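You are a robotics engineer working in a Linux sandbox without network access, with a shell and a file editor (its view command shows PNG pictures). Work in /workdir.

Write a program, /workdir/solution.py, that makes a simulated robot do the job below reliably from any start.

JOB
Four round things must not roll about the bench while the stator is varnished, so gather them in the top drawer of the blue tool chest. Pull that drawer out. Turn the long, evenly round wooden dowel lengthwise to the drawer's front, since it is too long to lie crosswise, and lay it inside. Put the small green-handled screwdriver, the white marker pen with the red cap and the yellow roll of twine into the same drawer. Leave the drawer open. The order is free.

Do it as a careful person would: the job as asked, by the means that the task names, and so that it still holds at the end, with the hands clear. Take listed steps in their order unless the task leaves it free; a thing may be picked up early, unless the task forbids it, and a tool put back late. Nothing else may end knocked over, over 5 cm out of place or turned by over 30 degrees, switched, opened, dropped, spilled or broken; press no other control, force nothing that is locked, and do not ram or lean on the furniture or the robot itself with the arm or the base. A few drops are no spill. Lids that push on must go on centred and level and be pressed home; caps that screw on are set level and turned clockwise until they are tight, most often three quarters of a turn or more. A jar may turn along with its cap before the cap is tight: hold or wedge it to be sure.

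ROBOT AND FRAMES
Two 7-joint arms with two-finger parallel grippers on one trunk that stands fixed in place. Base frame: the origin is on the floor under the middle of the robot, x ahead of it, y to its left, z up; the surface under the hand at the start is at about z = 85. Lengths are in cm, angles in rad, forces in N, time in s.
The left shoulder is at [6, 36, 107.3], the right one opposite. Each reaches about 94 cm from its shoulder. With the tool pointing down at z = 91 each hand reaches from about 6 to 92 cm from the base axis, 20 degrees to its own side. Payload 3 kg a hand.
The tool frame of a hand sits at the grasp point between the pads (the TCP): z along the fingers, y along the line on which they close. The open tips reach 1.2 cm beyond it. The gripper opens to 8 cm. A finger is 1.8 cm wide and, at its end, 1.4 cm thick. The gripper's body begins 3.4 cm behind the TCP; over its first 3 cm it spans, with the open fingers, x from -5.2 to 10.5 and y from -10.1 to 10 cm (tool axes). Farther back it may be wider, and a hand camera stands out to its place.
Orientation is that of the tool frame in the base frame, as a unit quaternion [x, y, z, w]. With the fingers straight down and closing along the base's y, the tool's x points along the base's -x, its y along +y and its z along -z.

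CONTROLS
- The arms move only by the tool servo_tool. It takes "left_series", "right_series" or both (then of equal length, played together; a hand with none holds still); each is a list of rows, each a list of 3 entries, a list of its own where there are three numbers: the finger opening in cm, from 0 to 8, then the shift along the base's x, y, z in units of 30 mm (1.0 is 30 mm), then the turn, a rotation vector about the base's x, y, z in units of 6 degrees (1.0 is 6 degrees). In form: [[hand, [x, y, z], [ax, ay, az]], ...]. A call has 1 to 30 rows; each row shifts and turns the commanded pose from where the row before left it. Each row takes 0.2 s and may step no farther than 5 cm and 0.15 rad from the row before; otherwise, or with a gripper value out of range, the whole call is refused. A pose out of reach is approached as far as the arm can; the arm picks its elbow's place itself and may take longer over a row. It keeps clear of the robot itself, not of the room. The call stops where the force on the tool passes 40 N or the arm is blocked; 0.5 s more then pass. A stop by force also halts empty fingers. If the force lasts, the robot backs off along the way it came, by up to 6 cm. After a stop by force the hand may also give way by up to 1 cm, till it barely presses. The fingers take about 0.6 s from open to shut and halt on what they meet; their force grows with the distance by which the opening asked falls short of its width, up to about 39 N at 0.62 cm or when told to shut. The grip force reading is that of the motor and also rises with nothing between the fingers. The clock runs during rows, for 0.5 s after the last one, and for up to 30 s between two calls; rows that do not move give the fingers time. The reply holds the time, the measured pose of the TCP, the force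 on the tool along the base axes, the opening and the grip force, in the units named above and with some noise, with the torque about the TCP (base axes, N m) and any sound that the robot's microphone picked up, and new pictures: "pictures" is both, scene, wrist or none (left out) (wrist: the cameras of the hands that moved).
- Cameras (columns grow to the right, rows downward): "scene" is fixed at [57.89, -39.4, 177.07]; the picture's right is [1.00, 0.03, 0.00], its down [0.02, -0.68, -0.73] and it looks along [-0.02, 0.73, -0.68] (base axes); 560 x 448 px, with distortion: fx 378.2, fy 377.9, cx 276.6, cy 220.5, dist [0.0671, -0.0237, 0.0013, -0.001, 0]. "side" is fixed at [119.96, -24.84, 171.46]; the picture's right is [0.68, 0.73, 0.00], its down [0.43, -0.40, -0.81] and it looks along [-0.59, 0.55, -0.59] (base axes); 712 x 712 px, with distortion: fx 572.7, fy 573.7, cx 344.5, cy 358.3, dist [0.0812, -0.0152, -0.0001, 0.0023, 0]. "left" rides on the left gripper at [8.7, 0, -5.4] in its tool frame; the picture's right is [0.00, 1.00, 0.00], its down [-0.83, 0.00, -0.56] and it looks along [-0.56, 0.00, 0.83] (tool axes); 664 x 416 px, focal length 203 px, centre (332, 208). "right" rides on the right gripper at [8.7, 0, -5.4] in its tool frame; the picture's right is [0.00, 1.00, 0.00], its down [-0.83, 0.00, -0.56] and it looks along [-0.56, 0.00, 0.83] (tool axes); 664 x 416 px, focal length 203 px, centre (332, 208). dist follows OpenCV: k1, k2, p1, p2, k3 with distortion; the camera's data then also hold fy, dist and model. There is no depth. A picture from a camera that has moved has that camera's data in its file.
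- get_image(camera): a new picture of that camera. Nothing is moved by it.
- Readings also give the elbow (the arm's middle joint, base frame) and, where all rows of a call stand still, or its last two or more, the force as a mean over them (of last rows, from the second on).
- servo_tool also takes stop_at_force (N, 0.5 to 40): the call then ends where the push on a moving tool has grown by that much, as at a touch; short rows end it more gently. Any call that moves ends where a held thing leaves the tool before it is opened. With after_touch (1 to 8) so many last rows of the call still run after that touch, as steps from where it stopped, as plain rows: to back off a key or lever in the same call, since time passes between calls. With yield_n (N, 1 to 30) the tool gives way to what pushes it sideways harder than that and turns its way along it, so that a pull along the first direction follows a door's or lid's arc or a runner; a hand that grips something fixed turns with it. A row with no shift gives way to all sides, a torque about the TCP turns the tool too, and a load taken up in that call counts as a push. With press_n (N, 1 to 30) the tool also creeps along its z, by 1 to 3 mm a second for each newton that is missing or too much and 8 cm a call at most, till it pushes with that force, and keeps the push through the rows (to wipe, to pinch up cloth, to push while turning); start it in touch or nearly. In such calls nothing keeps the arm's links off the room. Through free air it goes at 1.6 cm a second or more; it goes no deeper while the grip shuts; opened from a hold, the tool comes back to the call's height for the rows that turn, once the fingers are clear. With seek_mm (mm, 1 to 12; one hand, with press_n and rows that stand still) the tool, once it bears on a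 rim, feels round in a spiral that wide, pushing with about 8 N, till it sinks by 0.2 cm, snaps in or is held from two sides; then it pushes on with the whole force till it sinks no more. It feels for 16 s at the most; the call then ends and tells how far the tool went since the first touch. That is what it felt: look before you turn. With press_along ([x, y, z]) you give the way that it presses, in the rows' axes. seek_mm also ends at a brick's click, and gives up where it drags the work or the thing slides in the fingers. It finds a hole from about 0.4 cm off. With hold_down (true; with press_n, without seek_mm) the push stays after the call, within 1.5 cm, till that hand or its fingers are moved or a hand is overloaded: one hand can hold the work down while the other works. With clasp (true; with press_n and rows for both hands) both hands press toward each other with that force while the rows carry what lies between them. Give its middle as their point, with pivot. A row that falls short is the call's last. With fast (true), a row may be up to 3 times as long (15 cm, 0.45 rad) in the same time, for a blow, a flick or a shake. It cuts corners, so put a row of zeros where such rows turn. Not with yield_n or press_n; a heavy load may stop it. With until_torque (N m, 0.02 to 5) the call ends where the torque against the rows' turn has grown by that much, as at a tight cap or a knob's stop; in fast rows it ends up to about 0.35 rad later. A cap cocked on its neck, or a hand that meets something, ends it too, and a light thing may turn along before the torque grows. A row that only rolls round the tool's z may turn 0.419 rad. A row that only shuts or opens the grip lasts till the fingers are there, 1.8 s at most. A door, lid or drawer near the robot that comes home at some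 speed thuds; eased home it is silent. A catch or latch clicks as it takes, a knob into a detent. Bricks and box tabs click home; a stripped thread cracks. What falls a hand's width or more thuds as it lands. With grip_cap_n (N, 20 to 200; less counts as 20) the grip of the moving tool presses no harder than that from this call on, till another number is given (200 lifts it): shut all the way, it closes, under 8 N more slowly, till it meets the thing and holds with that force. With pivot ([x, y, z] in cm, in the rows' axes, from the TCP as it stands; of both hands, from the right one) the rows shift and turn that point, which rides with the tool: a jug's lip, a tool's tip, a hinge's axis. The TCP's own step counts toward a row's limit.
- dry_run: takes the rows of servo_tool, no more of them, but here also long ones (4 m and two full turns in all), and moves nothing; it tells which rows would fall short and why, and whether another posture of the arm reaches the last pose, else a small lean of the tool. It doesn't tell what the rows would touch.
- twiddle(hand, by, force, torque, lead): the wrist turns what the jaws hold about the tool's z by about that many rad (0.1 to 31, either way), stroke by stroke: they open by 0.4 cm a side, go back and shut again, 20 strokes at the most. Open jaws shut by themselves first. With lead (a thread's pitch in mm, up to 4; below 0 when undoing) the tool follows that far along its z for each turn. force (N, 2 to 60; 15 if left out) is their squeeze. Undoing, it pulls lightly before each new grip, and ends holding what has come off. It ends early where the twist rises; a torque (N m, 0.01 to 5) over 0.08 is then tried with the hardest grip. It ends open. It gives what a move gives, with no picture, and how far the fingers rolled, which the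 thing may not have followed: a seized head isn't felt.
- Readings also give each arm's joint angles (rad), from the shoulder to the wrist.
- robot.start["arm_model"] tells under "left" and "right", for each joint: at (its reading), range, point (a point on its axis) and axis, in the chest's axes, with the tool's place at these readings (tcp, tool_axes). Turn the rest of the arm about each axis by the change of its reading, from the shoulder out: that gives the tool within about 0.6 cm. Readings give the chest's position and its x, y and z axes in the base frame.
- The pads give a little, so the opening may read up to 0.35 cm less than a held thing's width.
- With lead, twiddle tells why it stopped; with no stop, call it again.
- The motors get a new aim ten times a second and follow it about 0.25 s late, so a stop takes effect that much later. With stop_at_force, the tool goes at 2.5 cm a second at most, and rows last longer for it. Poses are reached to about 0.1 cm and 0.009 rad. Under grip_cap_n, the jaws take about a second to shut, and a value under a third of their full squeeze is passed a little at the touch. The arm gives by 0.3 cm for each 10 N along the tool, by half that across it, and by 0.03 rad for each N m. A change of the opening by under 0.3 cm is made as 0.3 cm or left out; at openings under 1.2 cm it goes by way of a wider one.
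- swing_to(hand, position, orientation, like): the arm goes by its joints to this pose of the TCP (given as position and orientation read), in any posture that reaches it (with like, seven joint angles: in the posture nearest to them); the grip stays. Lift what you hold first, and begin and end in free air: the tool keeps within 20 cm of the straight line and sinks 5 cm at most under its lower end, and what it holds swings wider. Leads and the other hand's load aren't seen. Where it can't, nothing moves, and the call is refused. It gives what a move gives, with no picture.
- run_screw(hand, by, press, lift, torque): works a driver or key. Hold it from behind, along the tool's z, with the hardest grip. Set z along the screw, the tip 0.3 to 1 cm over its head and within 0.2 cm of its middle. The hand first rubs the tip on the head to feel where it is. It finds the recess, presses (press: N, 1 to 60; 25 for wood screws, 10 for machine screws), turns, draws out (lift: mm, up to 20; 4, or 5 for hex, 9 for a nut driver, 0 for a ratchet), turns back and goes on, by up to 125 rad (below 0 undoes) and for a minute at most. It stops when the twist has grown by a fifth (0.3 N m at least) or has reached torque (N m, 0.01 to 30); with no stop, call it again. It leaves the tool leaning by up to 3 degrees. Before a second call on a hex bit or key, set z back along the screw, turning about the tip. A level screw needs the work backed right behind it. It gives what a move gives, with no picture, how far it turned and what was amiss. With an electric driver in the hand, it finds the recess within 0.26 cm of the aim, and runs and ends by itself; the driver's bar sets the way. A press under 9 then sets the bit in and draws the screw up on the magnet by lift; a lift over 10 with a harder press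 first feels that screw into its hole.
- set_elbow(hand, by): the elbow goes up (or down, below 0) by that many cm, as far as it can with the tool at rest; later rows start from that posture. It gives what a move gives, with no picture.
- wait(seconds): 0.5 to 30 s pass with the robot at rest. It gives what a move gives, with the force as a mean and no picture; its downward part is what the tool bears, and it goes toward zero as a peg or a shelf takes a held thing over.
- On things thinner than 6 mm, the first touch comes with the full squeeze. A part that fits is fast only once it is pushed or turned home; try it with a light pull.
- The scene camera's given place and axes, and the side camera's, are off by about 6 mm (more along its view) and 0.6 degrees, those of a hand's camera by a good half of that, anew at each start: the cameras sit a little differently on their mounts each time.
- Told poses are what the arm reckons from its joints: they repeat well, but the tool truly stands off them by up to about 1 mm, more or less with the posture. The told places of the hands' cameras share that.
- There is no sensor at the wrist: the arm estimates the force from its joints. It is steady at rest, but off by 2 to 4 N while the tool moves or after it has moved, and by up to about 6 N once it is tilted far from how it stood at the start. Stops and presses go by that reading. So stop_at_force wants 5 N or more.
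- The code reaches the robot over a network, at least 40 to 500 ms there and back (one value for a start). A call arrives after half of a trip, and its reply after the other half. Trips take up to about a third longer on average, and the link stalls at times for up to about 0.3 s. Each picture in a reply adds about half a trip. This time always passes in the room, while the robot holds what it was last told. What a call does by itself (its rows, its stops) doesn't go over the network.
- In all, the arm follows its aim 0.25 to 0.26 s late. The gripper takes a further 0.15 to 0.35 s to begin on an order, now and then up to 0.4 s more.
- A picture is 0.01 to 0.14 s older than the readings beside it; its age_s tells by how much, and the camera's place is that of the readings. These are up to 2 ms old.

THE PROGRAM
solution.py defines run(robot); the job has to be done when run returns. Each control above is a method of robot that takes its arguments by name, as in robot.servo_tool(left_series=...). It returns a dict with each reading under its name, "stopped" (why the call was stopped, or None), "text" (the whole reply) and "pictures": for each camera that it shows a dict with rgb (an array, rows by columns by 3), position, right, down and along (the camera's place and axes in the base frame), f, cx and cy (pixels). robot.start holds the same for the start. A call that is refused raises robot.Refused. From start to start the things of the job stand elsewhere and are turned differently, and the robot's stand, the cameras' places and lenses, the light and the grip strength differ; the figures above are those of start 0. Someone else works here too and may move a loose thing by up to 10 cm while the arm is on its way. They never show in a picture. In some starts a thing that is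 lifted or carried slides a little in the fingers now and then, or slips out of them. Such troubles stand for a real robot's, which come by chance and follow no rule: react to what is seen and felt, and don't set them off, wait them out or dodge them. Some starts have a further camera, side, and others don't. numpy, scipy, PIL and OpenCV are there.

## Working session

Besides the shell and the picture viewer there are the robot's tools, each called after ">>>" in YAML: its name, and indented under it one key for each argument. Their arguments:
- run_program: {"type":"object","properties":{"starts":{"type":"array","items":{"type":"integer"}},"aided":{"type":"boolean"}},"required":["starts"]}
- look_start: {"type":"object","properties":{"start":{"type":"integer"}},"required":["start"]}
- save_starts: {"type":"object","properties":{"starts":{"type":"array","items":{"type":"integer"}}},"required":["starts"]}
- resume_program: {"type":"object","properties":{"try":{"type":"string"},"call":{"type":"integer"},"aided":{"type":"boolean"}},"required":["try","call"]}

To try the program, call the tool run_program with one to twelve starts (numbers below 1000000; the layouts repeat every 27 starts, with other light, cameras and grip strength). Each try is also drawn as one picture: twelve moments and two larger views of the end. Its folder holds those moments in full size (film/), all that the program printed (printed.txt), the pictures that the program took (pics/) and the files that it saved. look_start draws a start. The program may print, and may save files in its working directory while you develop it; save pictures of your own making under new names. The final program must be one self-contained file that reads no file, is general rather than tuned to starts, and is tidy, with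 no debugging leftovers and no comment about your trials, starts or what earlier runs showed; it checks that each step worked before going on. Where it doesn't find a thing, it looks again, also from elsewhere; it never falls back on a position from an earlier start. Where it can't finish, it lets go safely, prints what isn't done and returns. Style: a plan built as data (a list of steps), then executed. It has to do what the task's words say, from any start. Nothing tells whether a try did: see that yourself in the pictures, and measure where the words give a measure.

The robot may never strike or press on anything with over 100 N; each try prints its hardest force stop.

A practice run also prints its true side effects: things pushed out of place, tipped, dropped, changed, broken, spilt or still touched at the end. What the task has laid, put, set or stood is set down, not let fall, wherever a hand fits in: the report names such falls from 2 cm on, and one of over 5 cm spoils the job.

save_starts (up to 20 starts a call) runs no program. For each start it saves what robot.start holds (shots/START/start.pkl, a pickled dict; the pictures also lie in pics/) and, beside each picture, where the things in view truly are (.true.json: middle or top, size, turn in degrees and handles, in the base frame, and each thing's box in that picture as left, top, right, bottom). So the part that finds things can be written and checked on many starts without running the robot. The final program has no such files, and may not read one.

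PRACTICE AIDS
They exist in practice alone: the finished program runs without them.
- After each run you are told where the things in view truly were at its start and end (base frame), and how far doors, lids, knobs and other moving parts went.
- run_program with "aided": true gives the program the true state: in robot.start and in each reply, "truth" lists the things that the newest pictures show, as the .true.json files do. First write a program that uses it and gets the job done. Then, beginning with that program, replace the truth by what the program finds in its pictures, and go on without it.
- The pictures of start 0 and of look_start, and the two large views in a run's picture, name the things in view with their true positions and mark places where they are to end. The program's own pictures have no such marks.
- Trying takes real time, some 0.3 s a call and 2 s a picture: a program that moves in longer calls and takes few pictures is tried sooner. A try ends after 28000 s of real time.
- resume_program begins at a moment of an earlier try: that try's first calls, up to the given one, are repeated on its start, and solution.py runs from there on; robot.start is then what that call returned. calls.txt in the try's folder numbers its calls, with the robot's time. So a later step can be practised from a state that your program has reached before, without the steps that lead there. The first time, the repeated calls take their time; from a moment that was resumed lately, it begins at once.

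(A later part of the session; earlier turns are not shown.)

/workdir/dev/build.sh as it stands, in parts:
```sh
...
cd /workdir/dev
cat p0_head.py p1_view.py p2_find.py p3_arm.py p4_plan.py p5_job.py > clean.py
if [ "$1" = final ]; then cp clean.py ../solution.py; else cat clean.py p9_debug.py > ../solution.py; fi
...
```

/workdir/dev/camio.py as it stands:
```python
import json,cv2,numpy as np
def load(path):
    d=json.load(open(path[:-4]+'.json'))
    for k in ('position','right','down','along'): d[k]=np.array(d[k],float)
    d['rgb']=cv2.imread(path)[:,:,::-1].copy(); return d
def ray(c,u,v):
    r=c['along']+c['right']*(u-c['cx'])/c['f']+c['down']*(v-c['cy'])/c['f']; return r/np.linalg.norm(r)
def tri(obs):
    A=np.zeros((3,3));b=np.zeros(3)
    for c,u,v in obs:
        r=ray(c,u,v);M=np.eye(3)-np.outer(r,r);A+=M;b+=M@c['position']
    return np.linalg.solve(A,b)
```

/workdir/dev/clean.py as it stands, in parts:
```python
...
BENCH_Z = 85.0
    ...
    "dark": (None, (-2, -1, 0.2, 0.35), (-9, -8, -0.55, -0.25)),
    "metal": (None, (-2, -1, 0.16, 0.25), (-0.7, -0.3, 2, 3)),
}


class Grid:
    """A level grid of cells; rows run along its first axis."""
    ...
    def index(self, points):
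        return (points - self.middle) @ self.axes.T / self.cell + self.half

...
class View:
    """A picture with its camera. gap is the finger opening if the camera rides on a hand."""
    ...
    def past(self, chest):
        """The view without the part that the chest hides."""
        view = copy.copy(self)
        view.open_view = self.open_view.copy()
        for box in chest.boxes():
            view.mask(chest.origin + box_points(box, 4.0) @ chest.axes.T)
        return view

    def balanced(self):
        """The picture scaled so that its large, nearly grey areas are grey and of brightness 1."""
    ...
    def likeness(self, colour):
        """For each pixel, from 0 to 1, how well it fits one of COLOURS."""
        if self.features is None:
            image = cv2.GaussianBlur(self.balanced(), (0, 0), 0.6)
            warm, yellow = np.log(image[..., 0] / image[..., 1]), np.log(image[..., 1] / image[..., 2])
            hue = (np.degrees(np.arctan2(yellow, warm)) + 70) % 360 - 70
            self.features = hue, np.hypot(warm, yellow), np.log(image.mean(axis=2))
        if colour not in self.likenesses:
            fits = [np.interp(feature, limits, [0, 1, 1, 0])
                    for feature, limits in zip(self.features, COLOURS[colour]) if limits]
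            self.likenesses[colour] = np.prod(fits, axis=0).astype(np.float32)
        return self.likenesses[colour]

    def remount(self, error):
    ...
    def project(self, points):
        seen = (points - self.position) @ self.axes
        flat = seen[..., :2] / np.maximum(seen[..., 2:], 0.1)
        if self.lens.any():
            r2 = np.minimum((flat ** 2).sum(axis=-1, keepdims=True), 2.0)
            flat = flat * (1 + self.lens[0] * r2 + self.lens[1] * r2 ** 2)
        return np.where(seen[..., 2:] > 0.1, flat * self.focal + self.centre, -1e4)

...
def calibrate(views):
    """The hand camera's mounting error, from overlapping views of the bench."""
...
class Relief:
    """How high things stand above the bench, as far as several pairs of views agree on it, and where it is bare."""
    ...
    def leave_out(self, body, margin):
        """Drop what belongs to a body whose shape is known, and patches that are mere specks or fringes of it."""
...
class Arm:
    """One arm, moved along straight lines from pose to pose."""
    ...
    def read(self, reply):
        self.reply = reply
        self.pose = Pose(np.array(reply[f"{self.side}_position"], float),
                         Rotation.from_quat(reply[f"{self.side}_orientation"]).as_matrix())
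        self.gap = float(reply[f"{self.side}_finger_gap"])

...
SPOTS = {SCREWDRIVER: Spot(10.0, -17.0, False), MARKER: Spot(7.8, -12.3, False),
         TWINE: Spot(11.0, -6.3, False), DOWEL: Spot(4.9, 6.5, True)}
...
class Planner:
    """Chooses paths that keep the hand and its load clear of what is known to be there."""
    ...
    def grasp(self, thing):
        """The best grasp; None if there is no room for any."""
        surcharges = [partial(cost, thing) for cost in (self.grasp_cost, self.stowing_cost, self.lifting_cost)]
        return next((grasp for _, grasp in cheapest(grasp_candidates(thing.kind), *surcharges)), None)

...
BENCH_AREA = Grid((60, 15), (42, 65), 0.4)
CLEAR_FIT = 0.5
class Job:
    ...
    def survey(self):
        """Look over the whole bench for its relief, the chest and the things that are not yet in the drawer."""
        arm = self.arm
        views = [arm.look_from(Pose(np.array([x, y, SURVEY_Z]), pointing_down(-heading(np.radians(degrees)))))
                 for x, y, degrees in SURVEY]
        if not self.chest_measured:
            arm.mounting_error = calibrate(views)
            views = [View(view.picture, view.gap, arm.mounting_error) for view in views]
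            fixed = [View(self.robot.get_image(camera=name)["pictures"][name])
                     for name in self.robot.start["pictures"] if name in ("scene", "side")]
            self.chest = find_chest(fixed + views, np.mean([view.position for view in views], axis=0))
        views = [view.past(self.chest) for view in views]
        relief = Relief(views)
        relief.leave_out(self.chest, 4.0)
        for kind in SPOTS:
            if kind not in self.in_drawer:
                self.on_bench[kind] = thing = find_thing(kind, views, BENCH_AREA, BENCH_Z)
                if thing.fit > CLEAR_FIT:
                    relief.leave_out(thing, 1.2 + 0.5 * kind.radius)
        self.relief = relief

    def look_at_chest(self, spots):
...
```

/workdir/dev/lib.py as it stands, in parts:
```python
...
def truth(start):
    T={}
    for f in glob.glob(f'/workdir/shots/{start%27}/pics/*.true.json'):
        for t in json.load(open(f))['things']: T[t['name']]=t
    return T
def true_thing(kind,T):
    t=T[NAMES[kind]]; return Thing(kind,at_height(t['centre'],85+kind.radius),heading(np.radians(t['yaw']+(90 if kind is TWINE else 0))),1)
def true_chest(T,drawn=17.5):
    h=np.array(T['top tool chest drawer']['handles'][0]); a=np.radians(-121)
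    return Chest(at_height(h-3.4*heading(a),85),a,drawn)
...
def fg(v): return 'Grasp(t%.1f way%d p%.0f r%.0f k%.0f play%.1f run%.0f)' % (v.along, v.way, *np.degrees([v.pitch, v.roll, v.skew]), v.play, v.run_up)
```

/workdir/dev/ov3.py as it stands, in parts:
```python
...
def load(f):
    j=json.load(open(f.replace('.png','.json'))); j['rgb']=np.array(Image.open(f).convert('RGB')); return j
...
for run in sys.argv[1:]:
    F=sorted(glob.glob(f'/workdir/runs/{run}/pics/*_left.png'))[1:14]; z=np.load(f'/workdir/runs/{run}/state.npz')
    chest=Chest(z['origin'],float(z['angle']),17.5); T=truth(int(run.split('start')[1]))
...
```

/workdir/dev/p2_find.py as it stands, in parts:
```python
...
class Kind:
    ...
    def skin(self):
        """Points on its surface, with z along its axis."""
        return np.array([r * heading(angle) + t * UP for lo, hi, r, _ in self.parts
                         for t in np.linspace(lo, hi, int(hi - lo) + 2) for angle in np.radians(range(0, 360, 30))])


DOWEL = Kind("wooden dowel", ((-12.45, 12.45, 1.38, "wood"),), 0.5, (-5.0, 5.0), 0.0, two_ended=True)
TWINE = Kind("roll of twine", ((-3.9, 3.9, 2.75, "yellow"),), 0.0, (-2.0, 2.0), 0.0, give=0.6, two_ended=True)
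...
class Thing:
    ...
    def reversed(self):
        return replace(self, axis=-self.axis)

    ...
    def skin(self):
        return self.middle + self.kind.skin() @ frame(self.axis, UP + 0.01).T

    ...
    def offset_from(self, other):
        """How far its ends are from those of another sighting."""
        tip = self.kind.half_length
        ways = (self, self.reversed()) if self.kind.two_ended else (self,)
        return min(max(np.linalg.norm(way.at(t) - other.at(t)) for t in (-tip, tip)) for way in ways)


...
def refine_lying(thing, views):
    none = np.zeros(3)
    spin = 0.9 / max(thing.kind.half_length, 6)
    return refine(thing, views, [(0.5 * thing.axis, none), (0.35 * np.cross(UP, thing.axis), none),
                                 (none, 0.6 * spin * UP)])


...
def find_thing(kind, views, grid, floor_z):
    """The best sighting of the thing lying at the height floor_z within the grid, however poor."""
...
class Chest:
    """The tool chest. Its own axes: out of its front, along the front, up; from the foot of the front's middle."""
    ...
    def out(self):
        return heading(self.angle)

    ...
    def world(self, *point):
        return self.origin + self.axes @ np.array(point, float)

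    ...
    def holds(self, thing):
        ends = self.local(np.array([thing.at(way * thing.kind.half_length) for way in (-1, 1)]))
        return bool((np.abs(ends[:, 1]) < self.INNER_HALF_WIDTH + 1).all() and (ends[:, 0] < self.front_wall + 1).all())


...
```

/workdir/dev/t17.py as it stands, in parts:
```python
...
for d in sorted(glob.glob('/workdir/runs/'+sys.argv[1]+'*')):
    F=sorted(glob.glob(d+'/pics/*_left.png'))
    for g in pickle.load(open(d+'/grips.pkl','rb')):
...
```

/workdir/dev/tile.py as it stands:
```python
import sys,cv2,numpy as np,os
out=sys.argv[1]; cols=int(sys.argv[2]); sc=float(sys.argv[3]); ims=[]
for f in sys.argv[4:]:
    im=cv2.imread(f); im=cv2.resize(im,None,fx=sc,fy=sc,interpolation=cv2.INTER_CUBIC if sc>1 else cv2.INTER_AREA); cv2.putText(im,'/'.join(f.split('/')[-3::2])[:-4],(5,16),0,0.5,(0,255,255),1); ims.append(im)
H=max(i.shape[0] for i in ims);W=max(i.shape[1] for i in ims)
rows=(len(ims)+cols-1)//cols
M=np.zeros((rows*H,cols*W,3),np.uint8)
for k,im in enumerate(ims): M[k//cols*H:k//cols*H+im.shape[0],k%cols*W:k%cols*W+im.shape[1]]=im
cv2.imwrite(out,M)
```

View /workdir/view/a.png

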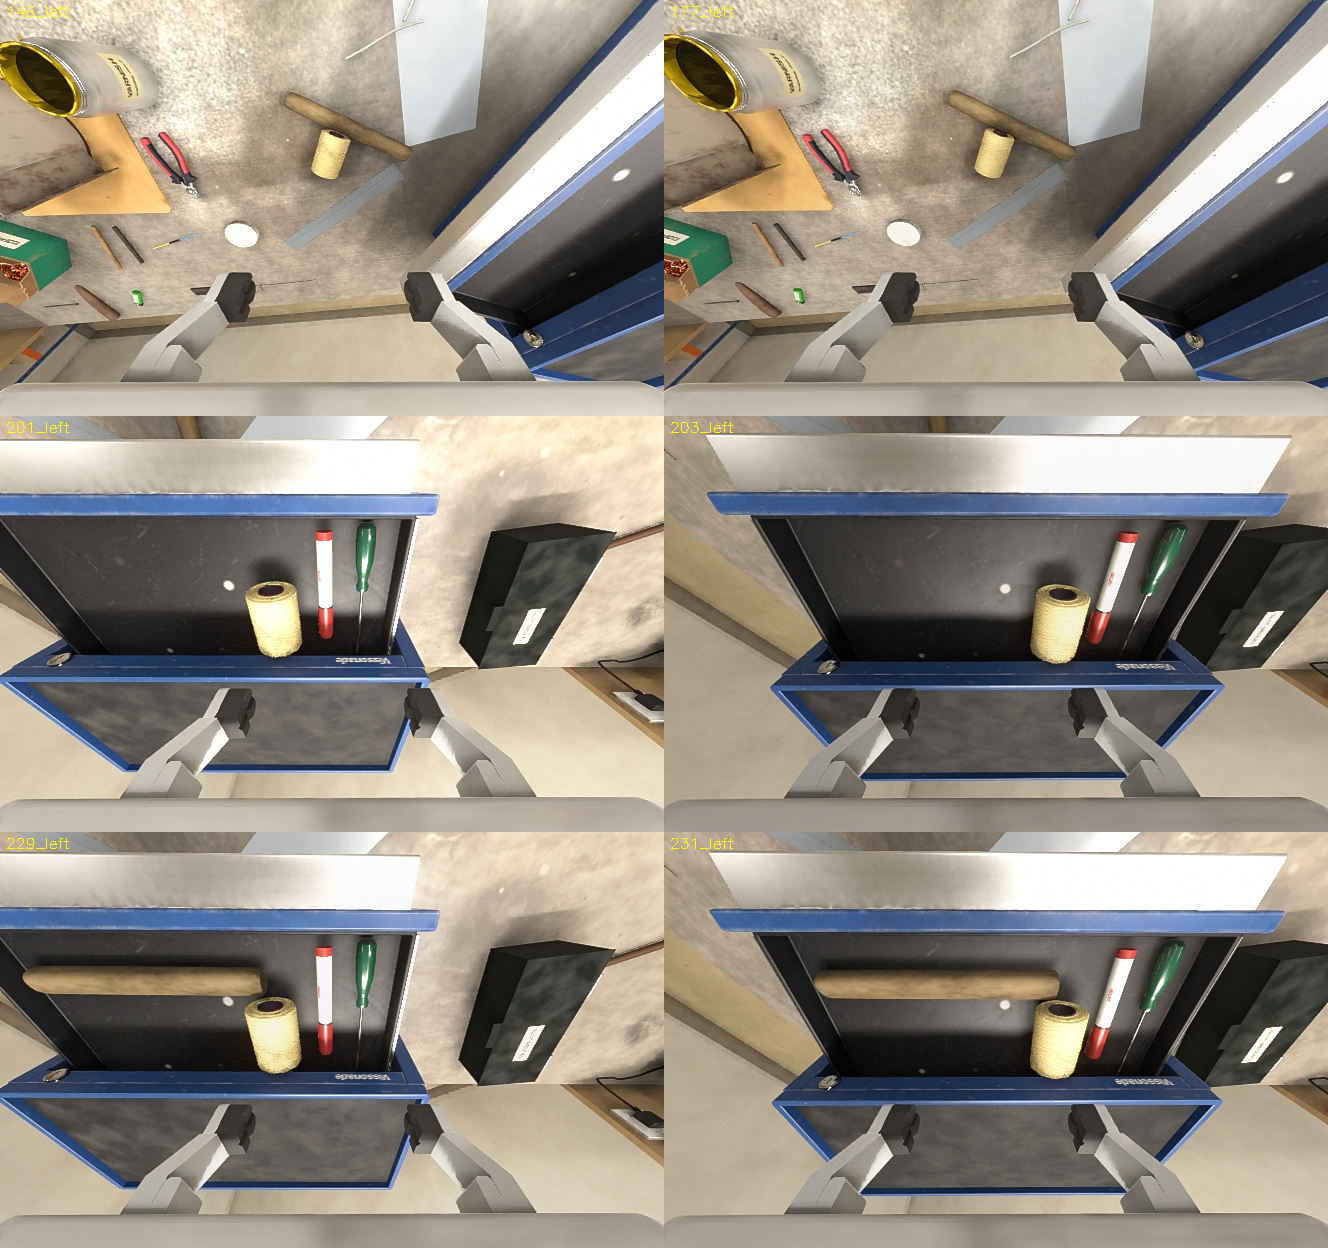

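```bash
cd /workdir/dev; cat > t18.py <<'E'
from lib import *
d='/workdir/runs/020_start46273/pics/'
S=['004','006','008','010','013','015','017','019','022','024','026','029','031']
views=[View(camio.load(d+s+'_left.png'),8.0) for s in S]
err=calibrate(views); print('err',err)
T=truth(46273); print({k:(v['centre'],v.get('yaw')) for k,v in T.items()})
chest=true_chest(T); print(chest)
L=lambda s,gap=8.0: View(camio.load(d+s+'_left.png'),gap,err)
floor = Grid(chest.world(chest.front_wall - 9, 0, 0), (9, Chest.INNER_HALF_WIDTH), 0.3, chest.angle)
for pair in (('201','203'),('229','231'),('233','235'),('458','460')):
    vs=[L(s) for s in pair]
    for kind in SPOTS:
        t=find_thing(kind,vs,floor,chest.floor_z); print(pair,kind.name,t.middle,t.axis,round(t.fit,2),chest.holds(t))
v=L('201'); v.likeness('yellow')
for name,(x0,x1,y0,y1) in (('twine',(258,292,190,232)),):
    for f,n in zip(v.features,('hue','chroma','logb')): print(n,np.percentile(f[y0:y1,x0:x1],[5,25,50,75,95]))
    print(np.percentile(v.rgb[y0:y1,x0:x1].reshape(-1,3),[5,50,95],axis=0))
    print((v.rgb.astype(float)+4)[200,270]/v.balanced()[200,270])
cv2.imwrite('/workdir/view/a.png',np.hstack([(L(s).likeness('yellow')*255).astype(np.uint8) for s in ('201','146')]))
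E
python t18.py
```

```text
err [ 0.21 -0.23 -0.61  0.    0.   -0.  ]
{'top tool chest drawer': ([74.9, 68.2, 108.0], None), 'wooden dowel': ([63.3, 31.5, 86.3], 58.0), 'small screwdriver': ([44.3, 22.0, 86.1], 102.0), 'marker pen': ([62.5, 14.3, 85.9], -26.0), 'lacing twine roll': ([66.9, 26.9, 87.7], -116.0), 'varnish tin': ([49.9, -4.4, 91.5], -90.0)}
Chest(origin=array([71.65, 62.91, 85.  ]), angle=np.float64(-2.111848394913139), drawn=17.5, fit=0.0)
('201', '203') screwdriver [ 53.51  66.9  108.05] [0.52 0.86 0.  ] 0.92 True
('201', '203') marker pen [ 56.56  63.34 107.93] [0.51 0.86 0.  ] 0.73 True
('201', '203') roll of twine [ 64.02  64.03 109.75] [-0.5  -0.87  0.  ] 0.49 True
('201', '203') wooden dowel [ 60.7   59.77 108.38] [-0.86  0.51  0.  ] 0.03 True
('229', '231') screwdriver [ 53.56  66.88 108.05] [0.52 0.85 0.  ] 0.93 True
('229', '231') marker pen [ 56.56  63.33 107.93] [0.51 0.86 0.  ] 0.73 True
('229', '231') roll of twine [ 65.02  65.71 109.75] [-0.52 -0.86  0.  ] 0.36 True
('229', '231') wooden dowel [ 71.1   50.52 108.38] [-0.85  0.53  0.  ] 0.8 True
('233', '235') screwdriver [ 53.51  66.87 108.05] [0.52 0.86 0.  ] 0.93 True
('233', '235') marker pen [ 56.59  63.33 107.93] [0.52 0.86 0.  ] 0.73 True
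('233', '235') roll of twine [ 65.33  66.24 109.75] [-0.52 -0.85  0.  ] 0.36 True
('233', '235') wooden dowel [ 71.08  50.53 108.38] [-0.85  0.52  0.  ] 0.8 True
('458', '460') screwdriver [ 53.51  66.92 108.05] [0.52 0.86 0.  ] 0.93 True
('458', '460') marker pen [ 56.51  63.37 107.93] [0.5  0.86 0.  ] 0.75 True
('458', '460') roll of twine [ 63.15  62.72 109.75] [-0.49 -0.87  0.  ] 0.62 True
('458', '460') wooden dowel [ 71.12  50.63 108.38] [-0.85  0.52  0.  ] 0.81 True
hue [ 86.19  98.71 107.6  140.02 187.75]
chroma [0.04 0.05 0.14 0.22 0.29]
logb [0.34 0.41 0.45 0.47 0.49]
[[245. 231. 159.]
 [255. 254. 208.]
 [255. 255. 239.]]
[163.21 156.62 146.09]
```

View /workdir/view/a.png

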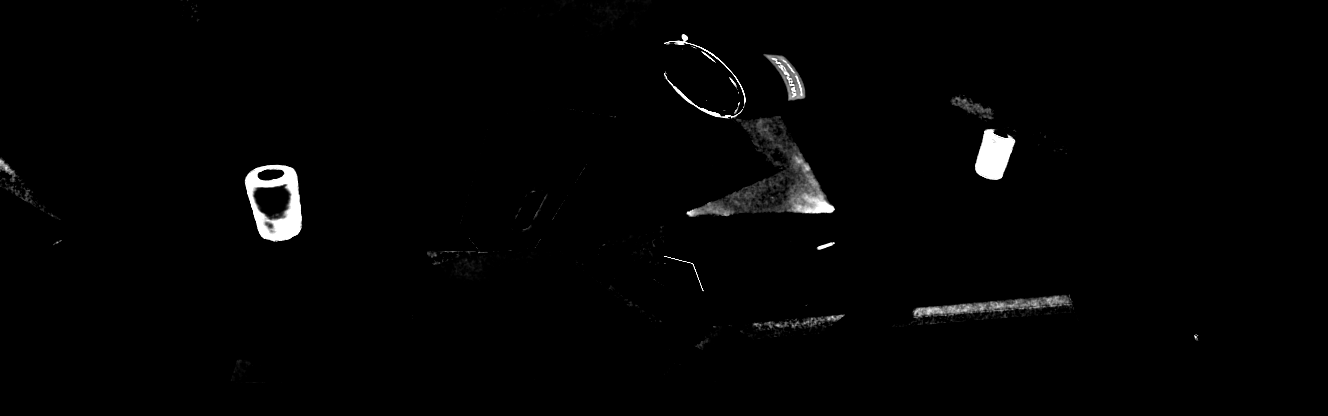

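```bash
cd /workdir/dev; cat > t19.py <<'E'
from lib import *
run,start,sight=sys.argv[1],int(sys.argv[1].split('start')[1]),sys.argv[2]
d=f'/workdir/runs/{run}/pics/'
F=sorted(glob.glob(d+'*_left.png'))[1:]
views=[View(camio.load(f),8.0) for f in F[:13]]
err=calibrate(views); views=[View(v.picture,8.0,err) for v in views]
T=truth(start); chest=true_chest(T,0)
views=[v.past(chest) for v in views]
relief=Relief(views); relief.leave_out(chest,4.0); raw=relief.heights.copy()
on={}
for kind in SPOTS:
    on[kind]=t=find_thing(kind,views,BENCH_AREA,BENCH_Z); print(kind.name,t.middle,t.axis,round(t.fit,2),'true',true_thing(kind,T).middle)
    if t.fit>CLEAR_FIT: relief.leave_out(t,1.2+0.5*kind.radius)
chest=replace(chest,drawn=17.5)
v=View(camio.load(d+sight+'_left.png'),8.0,err)
tw=find_thing(TWINE,[v.past(chest)],Grid(on[TWINE].middle,(18,18),0.3),BENCH_Z); print(tw.middle,tw.axis,tw.fit)
arm=Arm(FakeRobot,'left')
pl=Planner(arm,chest,relief,[on[DOWEL]],[])
t0=time.time(); g=pl.grasp(tw); print(g and fg(g),time.time()-t0)
pickle.dump((raw,relief.heights,[(k.name,t.middle,t.axis) for k,t in on.items()],tw.middle,tw.axis),open('/tmp/t19.pkl','wb'))
i=np.round(relief.grid.index(tw.middle)).astype(int)
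ims=[]
for h in (raw,relief.heights):
    c=h[i[0]-50:i[0]+50,i[1]-50:i[1]+50]
    im=cv2.applyColorMap(np.clip(c*25,0,255).astype(np.uint8),cv2.COLORMAP_JET); im[c==0]=0
    ims.append(cv2.resize(im,None,fx=5,fy=5,interpolation=cv2.INTER_NEAREST))
cv2.imwrite('/workdir/view/a.png',np.hstack(ims))
E
python t19.py 020_start46273 146; ls /workdir/runs/020_start329549/pics/*.png | xargs -n1 basename | tr '\n' ' '
```

```text
screwdriver [44.17 22.18 86.05] [-0.21  0.98  0.  ] 0.89 true [44.3  22.   86.05]
marker pen [62.48 14.69 85.93] [ 0.9  -0.43  0.  ] 0.76 true [62.5  14.3  85.93]
roll of twine [66.9  27.02 87.75] [-0.89  0.46  0.  ] 0.49 true [66.9  26.9  87.75]
wooden dowel [63.14 31.77 86.38] [0.53 0.85 0.  ] 0.79 true [63.3  31.5  86.38]
[66.91 27.   87.75] [ 0.9  -0.44  0.  ] 0.7060841439968318
None 0.9594848155975342
000_left.png 000_right.png 000_scene.png 000_side.png 004_left.png 006_left.png 008_left.png 011_left.png 013_left.png 015_left.png 018_left.png 020_left.png 022_left.png 025_left.png 027_left.png 029_left.png 032_left.png 033_scene.png 034_side.png 037_left.png 039_left.png 041_left.png 071_left.png 073_left.png 076_left.png 082_left.png 085_left.png 093_left.png 098_left.png 101_left.png 118_left.png 120_left.png 123_left.png 128_left.png 131_left.png 145_left.png 147_left.png 149_left.png 151_left.png 154_left.png 156_left.png 158_left.png 160_left.png 162_left.png 164_left.png 166_left.png 168_left.png 170_left.png 173_left.png 175_left.png 177_left.png 181_left.png 186_left.png 189_left.png 204_left.png 206_left.png 208_left.png 214_left.png 217_left.png 232_left.png 234_left.png 236_left.png 238_left.png 
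```

View /workdir/view/a.png

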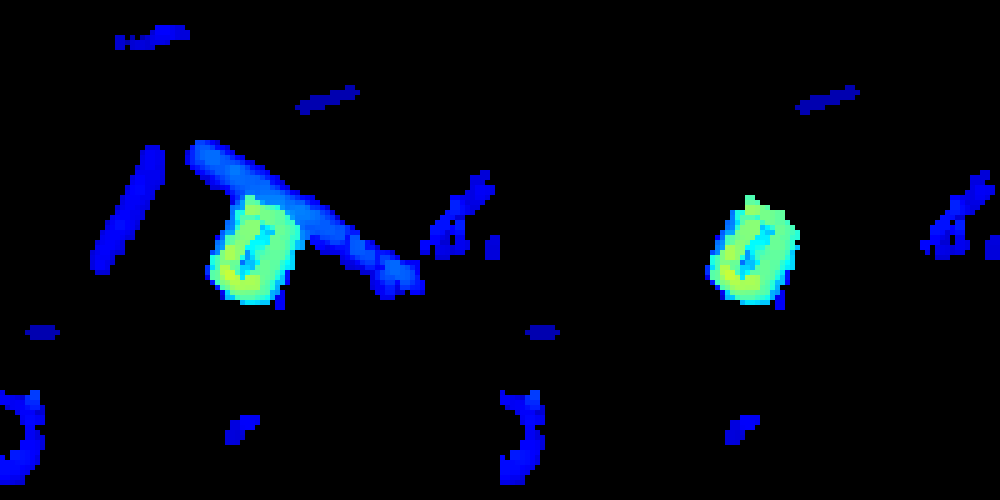

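```bash
cd /workdir/dev; ls -d ../runs/* | sed 's/.*runs\///; s/_.*//' | sort | uniq -c | tr '\n' ' '; cat > t20.py <<'E'
# cache the calibration of each run
from lib import *
from multiprocessing import Pool
cv2.setNumThreads(1)
def one(d):
    F=sorted(glob.glob(d+'/pics/*_left.png'))[1:]
    return d,calibrate([View(camio.load(f),8.0) for f in F[:13]])
D=[d for d in sorted(glob.glob('/workdir/runs/*')) if int(os.path.basename(d)[:3])>=13]
with Pool(2) as p: R=dict(p.map(one,D))
pickle.dump(R,open('errs.pkl','wb')); print(len(R))
E
time OMP_NUM_THREADS=1 OPENBLAS_NUM_THREADS=1 python t20.py
```

```text
      1 003       1 004       8 005       4 006       1 007       8 008       1 009      12 010      12 011       8 012      12 013      12 014      12 015      12 016      10 017       9 018       9 019       9 020 85
real	3m24.473s
user	5m23.631s
sys	1m3.615s
```

```bash
cd /workdir/dev; cat > t21.py <<'E'
# fits of the four things: survey (refined from truth), last drawer inspection, and empty-drawer false fits
from lib import *
from multiprocessing import Pool
cv2.setNumThreads(1)
E=pickle.load(open('errs.pkl','rb')); gain=float(sys.argv[1]); tag=sys.argv[2]
def L(f,err):
    p=camio.load(f); p['rgb']=np.clip(p['rgb']*gain,0,255).astype(np.uint8); return View(p,8.0,err)
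def one(d):
    err=E[d]; T=truth(int(d.split('start')[1])); F=sorted(glob.glob(d+'/pics/*_left.png'))[1:]
    chest=true_chest(T,0); out={}
    views=[L(f,err).past(chest) for f in F[:13]]
    for kind in SPOTS:
        t=true_thing(kind,T); ts=[refine_lying(x,views) for x in (t,t.reversed())]; b=max(ts,key=lambda x:x.fit)
        out['survey',kind.name]=b.fit; out['serr',kind.name]=np.linalg.norm(b.middle-t.middle)
    chest=true_chest(T); floor = Grid(chest.world(chest.front_wall - 9, 0, 0), (9, Chest.INNER_HALF_WIDTH), 0.3, chest.angle)
    for name,fs in (('empty',F[16:18]),('full',F[-2:])):
        vs=[L(f,err) for f in fs]
        for kind in SPOTS: out[name,kind.name]=find_thing(kind,vs,floor,chest.floor_z).fit
    return d,out
with Pool(2) as p: R=dict(p.map(one,list(E)[int(sys.argv[3]) if len(sys.argv)>3 else 0:]))
pickle.dump(R,open(f'/tmp/fits_{tag}.pkl','wb'))
for key in sorted(next(iter(R.values()))):
    v=np.array([r[key] for r in R.values()]); o=np.argsort(v if key[0] in('survey','full') else -v)[:4]
    print(key,np.percentile(v,[0,10,50,90,100]),[(list(R)[i].split('start')[1],round(v[i],2)) for i in o])
E
time OMP_NUM_THREADS=1 OPENBLAS_NUM_THREADS=1 python t21.py 1.0 base | sed 's/np.float64//g'
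```

```text
('empty', 'marker pen') [0.03 0.04 0.13 0.24 0.3 ] [('4006', (0.3)), ('4013', (0.27)), ('3018', (0.26)), ('3997', (0.25))]
('empty', 'roll of twine') [0.   0.   0.   0.08 0.13] [('3018', (0.13)), ('4020', (0.11)), ('4007', (0.1)), ('5010', (0.1))]
('empty', 'screwdriver') [0.16 0.21 0.22 0.25 0.27] [('11256', (0.27)), ('5013', (0.27)), ('697196', (0.26)), ('3999', (0.26))]
('empty', 'wooden dowel') [0.   0.   0.   0.01 0.01] [('253650', (0.01)), ('4011', (0.01)), ('290503', (0.01)), ('4009', (0.01))]
('full', 'marker pen') [0.67 0.7  0.73 0.76 0.8 ] [('4017', (0.67)), ('4012', (0.68)), ('3996', (0.69)), ('686194', (0.69))]
('full', 'roll of twine') [0.54 0.69 0.81 0.85 0.87] [('329549', (0.54)), ('4007', (0.59)), ('3001', (0.62)), ('46273', (0.62))]
('full', 'screwdriver') [0.87 0.92 0.94 0.96 0.97] [('4009', (0.87)), ('742280', (0.9)), ('4007', (0.91)), ('4011', (0.91))]
('full', 'wooden dowel') [0.73 0.78 0.83 0.86 0.88] [('4021', (0.73)), ('265915', (0.74)), ('4014', (0.76)), ('3014', (0.76))]
('serr', 'marker pen') [0.   0.05 0.14 0.25 0.39] [('46273', (0.39)), ('301566', (0.33)), ('4000', (0.32)), ('4001', (0.29))]
('serr', 'roll of twine') [0.   0.05 0.12 0.24 0.33] [('290503', (0.33)), ('3997', (0.28)), ('15877', (0.27)), ('4015', (0.27))]
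('serr', 'screwdriver') [0.   0.07 0.14 0.24 0.42] [('290503', (0.42)), ('4017', (0.37)), ('15877', (0.34)), ('4015', (0.33))]
('serr', 'wooden dowel') [0.   0.05 0.12 0.24 0.34] [('46273', (0.34)), ('290503', (0.32)), ('4017', (0.31)), ('4015', (0.31))]
('survey', 'marker pen') [0.75 0.77 0.82 0.84 0.85] [('250441', (0.75)), ('388926', (0.76)), ('4014', (0.76)), ('46273', (0.76))]
('survey', 'roll of twine') [0.44 0.66 0.73 0.76 0.77] [('329549', (0.44)), ('46273', (0.49)), ('4006', (0.57)), ('3997', (0.6))]
('survey', 'screwdriver') [0.65 0.75 0.84 0.91 0.94] [('4007', (0.65)), ('265915', (0.69)), ('356454', (0.69)), ('647201', (0.69))]
('survey', 'wooden dowel') [0.72 0.78 0.81 0.83 0.84] [('4017', (0.72)), ('301566', (0.76)), ('378727', (0.77)), ('5016', (0.77))]
real	6m10.841s
user	11m35.337s
sys	0m9.211s
```

```bash
cd /workdir/dev; cat > t22.py <<'E'
from lib import *
from multiprocessing import Pool
cv2.setNumThreads(1)
E=pickle.load(open('errs.pkl','rb')); B=pickle.load(open('/tmp/fits_base.pkl','rb'))
D=sorted(E,key=lambda d:B[d]['survey','roll of twine']); D=D[:8]+D[20::16]
print([ (d.split('start')[1],np.percentile(cv2.imread(sorted(glob.glob(d+'/pics/*_left.png'))[-1])[...,::-1].reshape(-1,3),99.5,axis=0).astype(int).tolist()) for d in D])
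def fill(view,lk,glare):
    patches,count=ndimage.label(glare)
    borders=(ndimage.grey_dilation(patches,3)*~glare).ravel()
    means=np.bincount(borders,lk.ravel(),count+1)/np.maximum(1,np.bincount(borders,minlength=count+1))
    return np.maximum(lk,glare*means[patches]).astype(np.float32)
def blur(v): return cv2.GaussianBlur(v.rgb,(0,0),0.8)
V={'base':lambda v,lk:lk,
   'R245':lambda v,lk:fill(v,lk,blur(v)[...,0]>245),
   'RG240':lambda v,lk:fill(v,lk,blur(v)[...,:2].min(axis=2)>240),
   'G230':lambda v,lk:fill(v,lk,blur(v)[...,1]>230),
   'G230d':lambda v,lk:fill(v,lk,ndimage.binary_dilation((blur(v)[...,1]>230)&(lk<0.9))),
   'holes':lambda v,lk:np.maximum(lk,ndimage.binary_fill_holes(lk>0.5)).astype(np.float32)}
def one(d):
    err=E[d]; T=truth(int(d.split('start')[1])); F=sorted(glob.glob(d+'/pics/*_left.png'))[1:]
    out={}; t=true_thing(TWINE,T); chest=true_chest(T); floor = Grid(chest.world(chest.front_wall - 9, 0, 0), (9, Chest.INNER_HALF_WIDTH), 0.3, chest.angle)
    for gain in (1.0,1.15,1.3):
        def L(f):
            p=camio.load(f); p['rgb']=np.clip(p['rgb']*gain,0,255).astype(np.uint8); return View(p,8.0,err)
        sv=[L(f) for f in F[:13]]; dv=[L(f) for f in F[-2:]]
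        raw=[v.likeness('yellow') for v in sv+dv]
        for name,fn in V.items():
            for v,lk in zip(sv+dv,raw): v.likenesses['yellow']=fn(v,lk)
            out[gain,name,'s']=refine_lying(t,sv).fit; out[gain,name,'d']=find_thing(TWINE,dv,floor,chest.floor_z).fit
    return out
with Pool(2) as p: R=p.map(one,D)
for key in sorted(R[0],key=lambda k:(k[2],k[0])): print(key,np.array([r[key] for r in R]))
E
time OMP_NUM_THREADS=1 OPENBLAS_NUM_THREADS=1 python t22.py
```

```text
[('329549', [255, 255, 255]), ('46273', [255, 255, 255]), ('4006', [255, 255, 255]), ('3997', [255, 255, 255]), ('11256', [255, 255, 255]), ('686194', [245, 244, 245]), ('4007', [255, 255, 255]), ('4022', [255, 255, 255]), ('4018', [255, 255, 255]), ('563106', [242, 237, 233]), ('4997', [255, 255, 255]), ('48113', [255, 255, 255]), ('360023', [255, 255, 255])]
(1.0, 'base', 'd') [0.54 0.62 0.69 0.79 0.73 0.63 0.59 0.75 0.65 0.75 0.82 0.79 0.86]
(1.0, 'R245', 'd') [0.82 0.67 0.79 0.82 0.77 0.63 0.68 0.86 0.65 0.75 0.82 0.81 0.86]
(1.0, 'RG240', 'd') [0.82 0.67 0.79 0.82 0.65 0.64 0.67 0.86 0.65 0.75 0.82 0.81 0.86]
(1.0, 'G230', 'd') [0.82 0.67 0.79 0.82 0.66 0.84 0.67 0.86 0.65 0.75 0.82 0.81 0.86]
(1.0, 'G230d', 'd') [0.82 0.68 0.79 0.82 0.79 0.84 0.67 0.86 0.65 0.75 0.82 0.81 0.86]
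(1.0, 'holes', 'd') [0.73 0.85 0.81 0.82 0.76 0.87 0.85 0.88 0.82 0.75 0.84 0.83 0.88]
(1.15, 'base', 'd') [0.56 0.23 0.59 0.63 0.64 0.49 0.62 0.23 0.65 0.63 0.74 0.63 0.82]
(1.15, 'R245', 'd') [0.78 0.62 0.77 0.81 0.62 0.82 0.64 0.8  0.65 0.63 0.81 0.81 0.86]
(1.15, 'RG240', 'd') [0.78 0.62 0.77 0.81 0.62 0.82 0.64 0.8  0.65 0.63 0.81 0.81 0.86]
(1.15, 'G230', 'd') [0.78 0.64 0.78 0.82 0.78 0.82 0.65 0.81 0.65 0.63 0.81 0.81 0.86]
(1.15, 'G230d', 'd') [0.78 0.65 0.77 0.81 0.78 0.82 0.65 0.81 0.65 0.63 0.81 0.81 0.86]
(1.15, 'holes', 'd') [0.67 0.72 0.66 0.71 0.7  0.73 0.68 0.71 0.81 0.75 0.84 0.82 0.89]
(1.3, 'base', 'd') [0.32 0.25 0.32 0.23 0.53 0.22 0.25 0.21 0.57 0.73 0.49 0.23 0.49]
(1.3, 'R245', 'd') [0.59 0.58 0.72 0.64 0.75 0.66 0.59 0.73 0.65 0.75 0.79 0.65 0.67]
(1.3, 'RG240', 'd') [0.74 0.59 0.72 0.64 0.74 0.65 0.6  0.73 0.65 0.75 0.79 0.65 0.67]
(1.3, 'G230', 'd') [0.6  0.61 0.73 0.65 0.77 0.8  0.61 0.75 0.65 0.75 0.8  0.65 0.67]
(1.3, 'G230d', 'd') [0.75 0.62 0.73 0.64 0.76 0.8  0.6  0.77 0.65 0.75 0.8  0.64 0.67]
(1.3, 'holes', 'd') [0.64 0.7  0.6  0.68 0.67 0.7  0.62 0.24 0.81 0.75 0.68 0.69 0.85]
(1.0, 'base', 's') [0.44 0.49 0.58 0.6  0.61 0.65 0.65 0.66 0.7  0.73 0.74 0.75 0.77]
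(1.0, 'R245', 's') [0.6  0.63 0.67 0.69 0.66 0.72 0.7  0.72 0.7  0.73 0.74 0.76 0.77]
(1.0, 'RG240', 's') [0.6  0.62 0.67 0.69 0.65 0.71 0.71 0.71 0.7  0.73 0.74 0.76 0.77]
(1.0, 'G230', 's') [0.62 0.63 0.68 0.7  0.67 0.72 0.7  0.72 0.7  0.73 0.74 0.76 0.77]
(1.0, 'G230d', 's') [0.62 0.63 0.67 0.71 0.67 0.71 0.7  0.71 0.7  0.73 0.74 0.76 0.78]
(1.0, 'holes', 's') [0.47 0.59 0.62 0.66 0.66 0.69 0.71 0.71 0.7  0.73 0.75 0.76 0.78]
(1.15, 'base', 's') [0.33 0.35 0.36 0.38 0.48 0.49 0.42 0.45 0.7  0.71 0.67 0.54 0.65]
(1.15, 'R245', 's') [0.52 0.54 0.58 0.59 0.61 0.64 0.62 0.62 0.7  0.72 0.71 0.71 0.72]
(1.15, 'RG240', 's') [0.51 0.54 0.58 0.59 0.61 0.64 0.62 0.62 0.7  0.72 0.71 0.7  0.72]
(1.15, 'G230', 's') [0.53 0.56 0.59 0.61 0.62 0.65 0.62 0.63 0.7  0.72 0.71 0.71 0.73]
(1.15, 'G230d', 's') [0.53 0.56 0.56 0.6  0.61 0.64 0.6  0.62 0.7  0.72 0.7  0.71 0.73]
(1.15, 'holes', 's') [0.35 0.37 0.38 0.4  0.51 0.51 0.51 0.54 0.7  0.72 0.72 0.62 0.71]
(1.3, 'base', 's') [0.27 0.32 0.32 0.29 0.39 0.4  0.31 0.38 0.64 0.59 0.48 0.34 0.42]
(1.3, 'R245', 's') [0.38 0.45 0.46 0.48 0.56 0.58 0.52 0.55 0.69 0.67 0.62 0.62 0.61]
(1.3, 'RG240', 's') [0.43 0.48 0.49 0.49 0.56 0.58 0.54 0.56 0.69 0.68 0.63 0.61 0.62]
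(1.3, 'G230', 's') [0.43 0.46 0.49 0.51 0.57 0.59 0.56 0.56 0.69 0.67 0.63 0.64 0.63]
(1.3, 'G230d', 's') [0.42 0.45 0.46 0.48 0.55 0.58 0.52 0.53 0.68 0.65 0.61 0.61 0.62]
(1.3, 'holes', 's') [0.28 0.35 0.33 0.31 0.41 0.46 0.33 0.4  0.69 0.63 0.55 0.47 0.57]
real	1m33.902s
user	2m54.027s
sys	0m2.360s
```

```bash
cd /workdir/dev; python - <<'E'
s=open('p1_view.py').read()
old='''            self.likenesses[colour] = np.prod(fits, axis=0).astype(np.float32)
        return self.likenesses[colour]
'''
new='''            likeness = np.prod(fits, axis=0)
            self.likenesses[colour] = np.float32(self.through_glare(likeness) if colour in PALE_COLOURS else likeness)
        return self.likenesses[colour]

    def through_glare(self, likeness):
        """Overexposed patches have lost their colour, so each takes on the likeness of its border."""
        glare = cv2.GaussianBlur(self.rgb[..., 1], (0, 0), 0.8) > 230
        patches, count = ndimage.label(glare)
        borders = (ndimage.grey_dilation(patches, 3) * ~glare).ravel()
        total, length = (np.bincount(borders, weights, count + 1) for weights in (likeness.ravel(), None))
        return np.maximum(likeness, glare * (total / np.maximum(length, 1))[patches])
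'''
assert old in s; s=s.replace(old,new)
old='''    "metal": (None, (-2, -1, 0.16, 0.25), (-0.7, -0.3, 2, 3)),
}
'''
assert old in s; s=s.replace(old,old+'PALE_COLOURS = ("yellow",)\n')
open('p1_view.py','w').write(s)

s=open('p5_job.py').read()
old='''        relief = Relief(views)
        relief.leave_out(self.chest, 4.0)
        for kind in SPOTS:
            if kind not in self.in_drawer:
                self.on_bench[kind] = thing = find_thing(kind, views, BENCH_AREA, BENCH_Z)
                if thing.fit > CLEAR_FIT:
                    relief.leave_out(thing, 1.2 + 0.5 * kind.radius)
        self.relief = relief
'''
new='''        self.relief = Relief(views)
        self.relief.leave_out(self.chest, 4.0)
        for kind in SPOTS:
            if kind not in self.in_drawer:
                self.note_on_bench(find_thing(kind, views, BENCH_AREA, BENCH_Z))

    def note_on_bench(self, thing):
        """Remember the sighting; a clear one takes the place of the thing's own bump in the relief."""
        self.on_bench[thing.kind] = thing
        if thing.fit > CLEAR_FIT:
            self.relief.leave_out(thing, 1.2 + 0.5 * thing.kind.radius)
'''
assert old in s; s=s.replace(old,new)
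old='''                self.on_bench[kind] = thing
                return thing
'''
new='''                self.note_on_bench(thing)
                return thing
'''
assert old in s; s=s.replace(old,new)
open('p5_job.py','w').write(s)
E
cat p0_head.py p1_view.py p2_find.py p3_arm.py p4_plan.py p5_job.py > clean.py; awk 'length>120' clean.py
cat > t23.py <<'E'
# full search for the twine over the bench, with the runner-up away from the truth; at several gains
from lib import *
from multiprocessing import Pool
cv2.setNumThreads(1)
E=pickle.load(open('errs.pkl','rb')); B=pickle.load(open('/tmp/fits_base.pkl','rb'))
D=sorted(E,key=lambda d:B[d]['survey','roll of twine']); D=D[:10]+D[14::6]
def one(d):
    err=E[d]; T=truth(int(d.split('start')[1])); F=sorted(glob.glob(d+'/pics/*_left.png'))[1:]
    out={}; t=true_thing(TWINE,T); chest=true_chest(T,0)
    for gain in (1.0,1.25):
        def L(f):
            p=camio.load(f); p['rgb']=np.clip(p['rgb']*gain,0,255).astype(np.uint8); return View(p,8.0,err).past(chest)
        sv=[L(f) for f in F[:13]]
        s=find_thing(TWINE,sv,BENCH_AREA,BENCH_Z); out[gain,'fit']=s.fit; out[gain,'off']=s.offset_from(t)
        for v in sv:
            m=np.zeros(v.open_view.shape,np.uint8); px=v.project(t.skin()); px=px[px[:,0]>-5e3]
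            if len(px): cv2.fillConvexPoly(m,cv2.convexHull(px.astype(np.int32)),1)
            v.likenesses['yellow']=v.likeness('yellow')*(cv2.dilate(m,np.ones((9,9),np.uint8))==0)
        out[gain,'false']=find_thing(TWINE,sv,BENCH_AREA,BENCH_Z).fit
        out[gain,'false1']=max(find_thing(TWINE,[v],Grid(v.position+[0,0,0],(25,25),0.4),BENCH_Z).fit for v in sv[2:10:2])
    return out
with Pool(2) as p: R=p.map(one,D)
for key in sorted(R[0]): print(key,np.array([r[key] for r in R]))
E
time OMP_NUM_THREADS=1 OPENBLAS_NUM_THREADS=1 python t23.py
```

```text
(1.0, 'false') [0.26 0.22 0.2  0.23 0.19 0.18 0.22 0.2  0.22 0.2  0.2  0.15 0.22 0.19 0.19 0.22 0.21 0.21 0.19 0.15 0.2  0.14]
(1.0, 'false1') [0.36 0.3  0.24 0.24 0.21 0.39 0.24 0.34 0.23 0.25 0.28 0.31 0.26 0.28 0.24 0.27 0.27 0.25 0.32 0.35 0.26 0.26]
(1.0, 'fit') [0.61 0.62 0.67 0.7  0.66 0.71 0.7  0.71 0.71 0.67 0.7  0.71 0.72 0.73 0.74 0.74 0.74 0.74 0.75 0.76 0.76 0.77]
(1.0, 'off') [0.1  0.21 0.13 0.28 0.17 0.15 0.16 0.31 0.23 0.23 0.27 0.21 0.1  0.21 0.11 0.13 0.09 0.19 0.13 0.18 0.18 0.08]
(1.25, 'false') [0.25 0.25 0.25 0.36 0.32 0.35 0.36 0.35 0.25 0.23 0.31 0.21 0.22 0.22 0.23 0.24 0.23 0.21 0.15 0.32 0.32 0.32]
(1.25, 'false1') [0.48 0.44 0.47 0.49 0.28 0.47 0.51 0.48 0.52 0.25 0.5  0.33 0.28 0.48 0.24 0.39 0.28 0.49 0.39 0.52 0.49 0.52]
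(1.25, 'fit') [0.46 0.5  0.52 0.53 0.59 0.61 0.58 0.59 0.57 0.6  0.62 0.7  0.68 0.69 0.6  0.6  0.7  0.68 0.74 0.66 0.66 0.64]
(1.25, 'off') [0.24 0.15 0.27 0.23 0.18 0.08 0.22 0.25 0.19 0.23 0.18 0.21 0.13 0.21 0.16 0.22 0.17 0.21 0.12 0.15 0.18 0.14]
real	2m15.275s
user	4m8.783s
sys	0m0.748s
```

```bash
cd /workdir/runs; for r in 020_start301760 020_start265915; do cat $r/printed.txt; ls $r/pics/*_left.png | xargs -n1 basename | sed -n '18,40p' | tr '\n' ' '; echo; done; python - <<'E'
import glob,os
fs=[]
for r in ('020_start301760','020_start265915'):
    F=sorted(glob.glob(f'/workdir/runs/{r}/pics/*_left.png'))[1:]
    fs+=F[23:29]
os.system('python /workdir/dev/tile.py /workdir/view/a.png 3 0.66 '+' '.join(fs))
E
```

```text
Trouble: the fingers did not get the marker pen where they were meant to
070_left.png 072_left.png 075_left.png 080_left.png 083_left.png 099_left.png 102_left.png 104_left.png 110_left.png 120_left.png 125_left.png 128_left.png 142_left.png 144_left.png 146_left.png 151_left.png 155_left.png 169_left.png 171_left.png 173_left.png 179_left.png 183_left.png 197_left.png 
Trouble: the fingers did not get the marker pen where they were meant to
071_left.png 073_left.png 076_left.png 082_left.png 085_left.png 102_left.png 104_left.png 106_left.png 112_left.png 115_left.png 123_left.png 128_left.png 131_left.png 145_left.png 147_left.png 149_left.png 154_left.png 158_left.png 172_left.png 174_left.png 176_left.png 182_left.png 186_left.png 
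```

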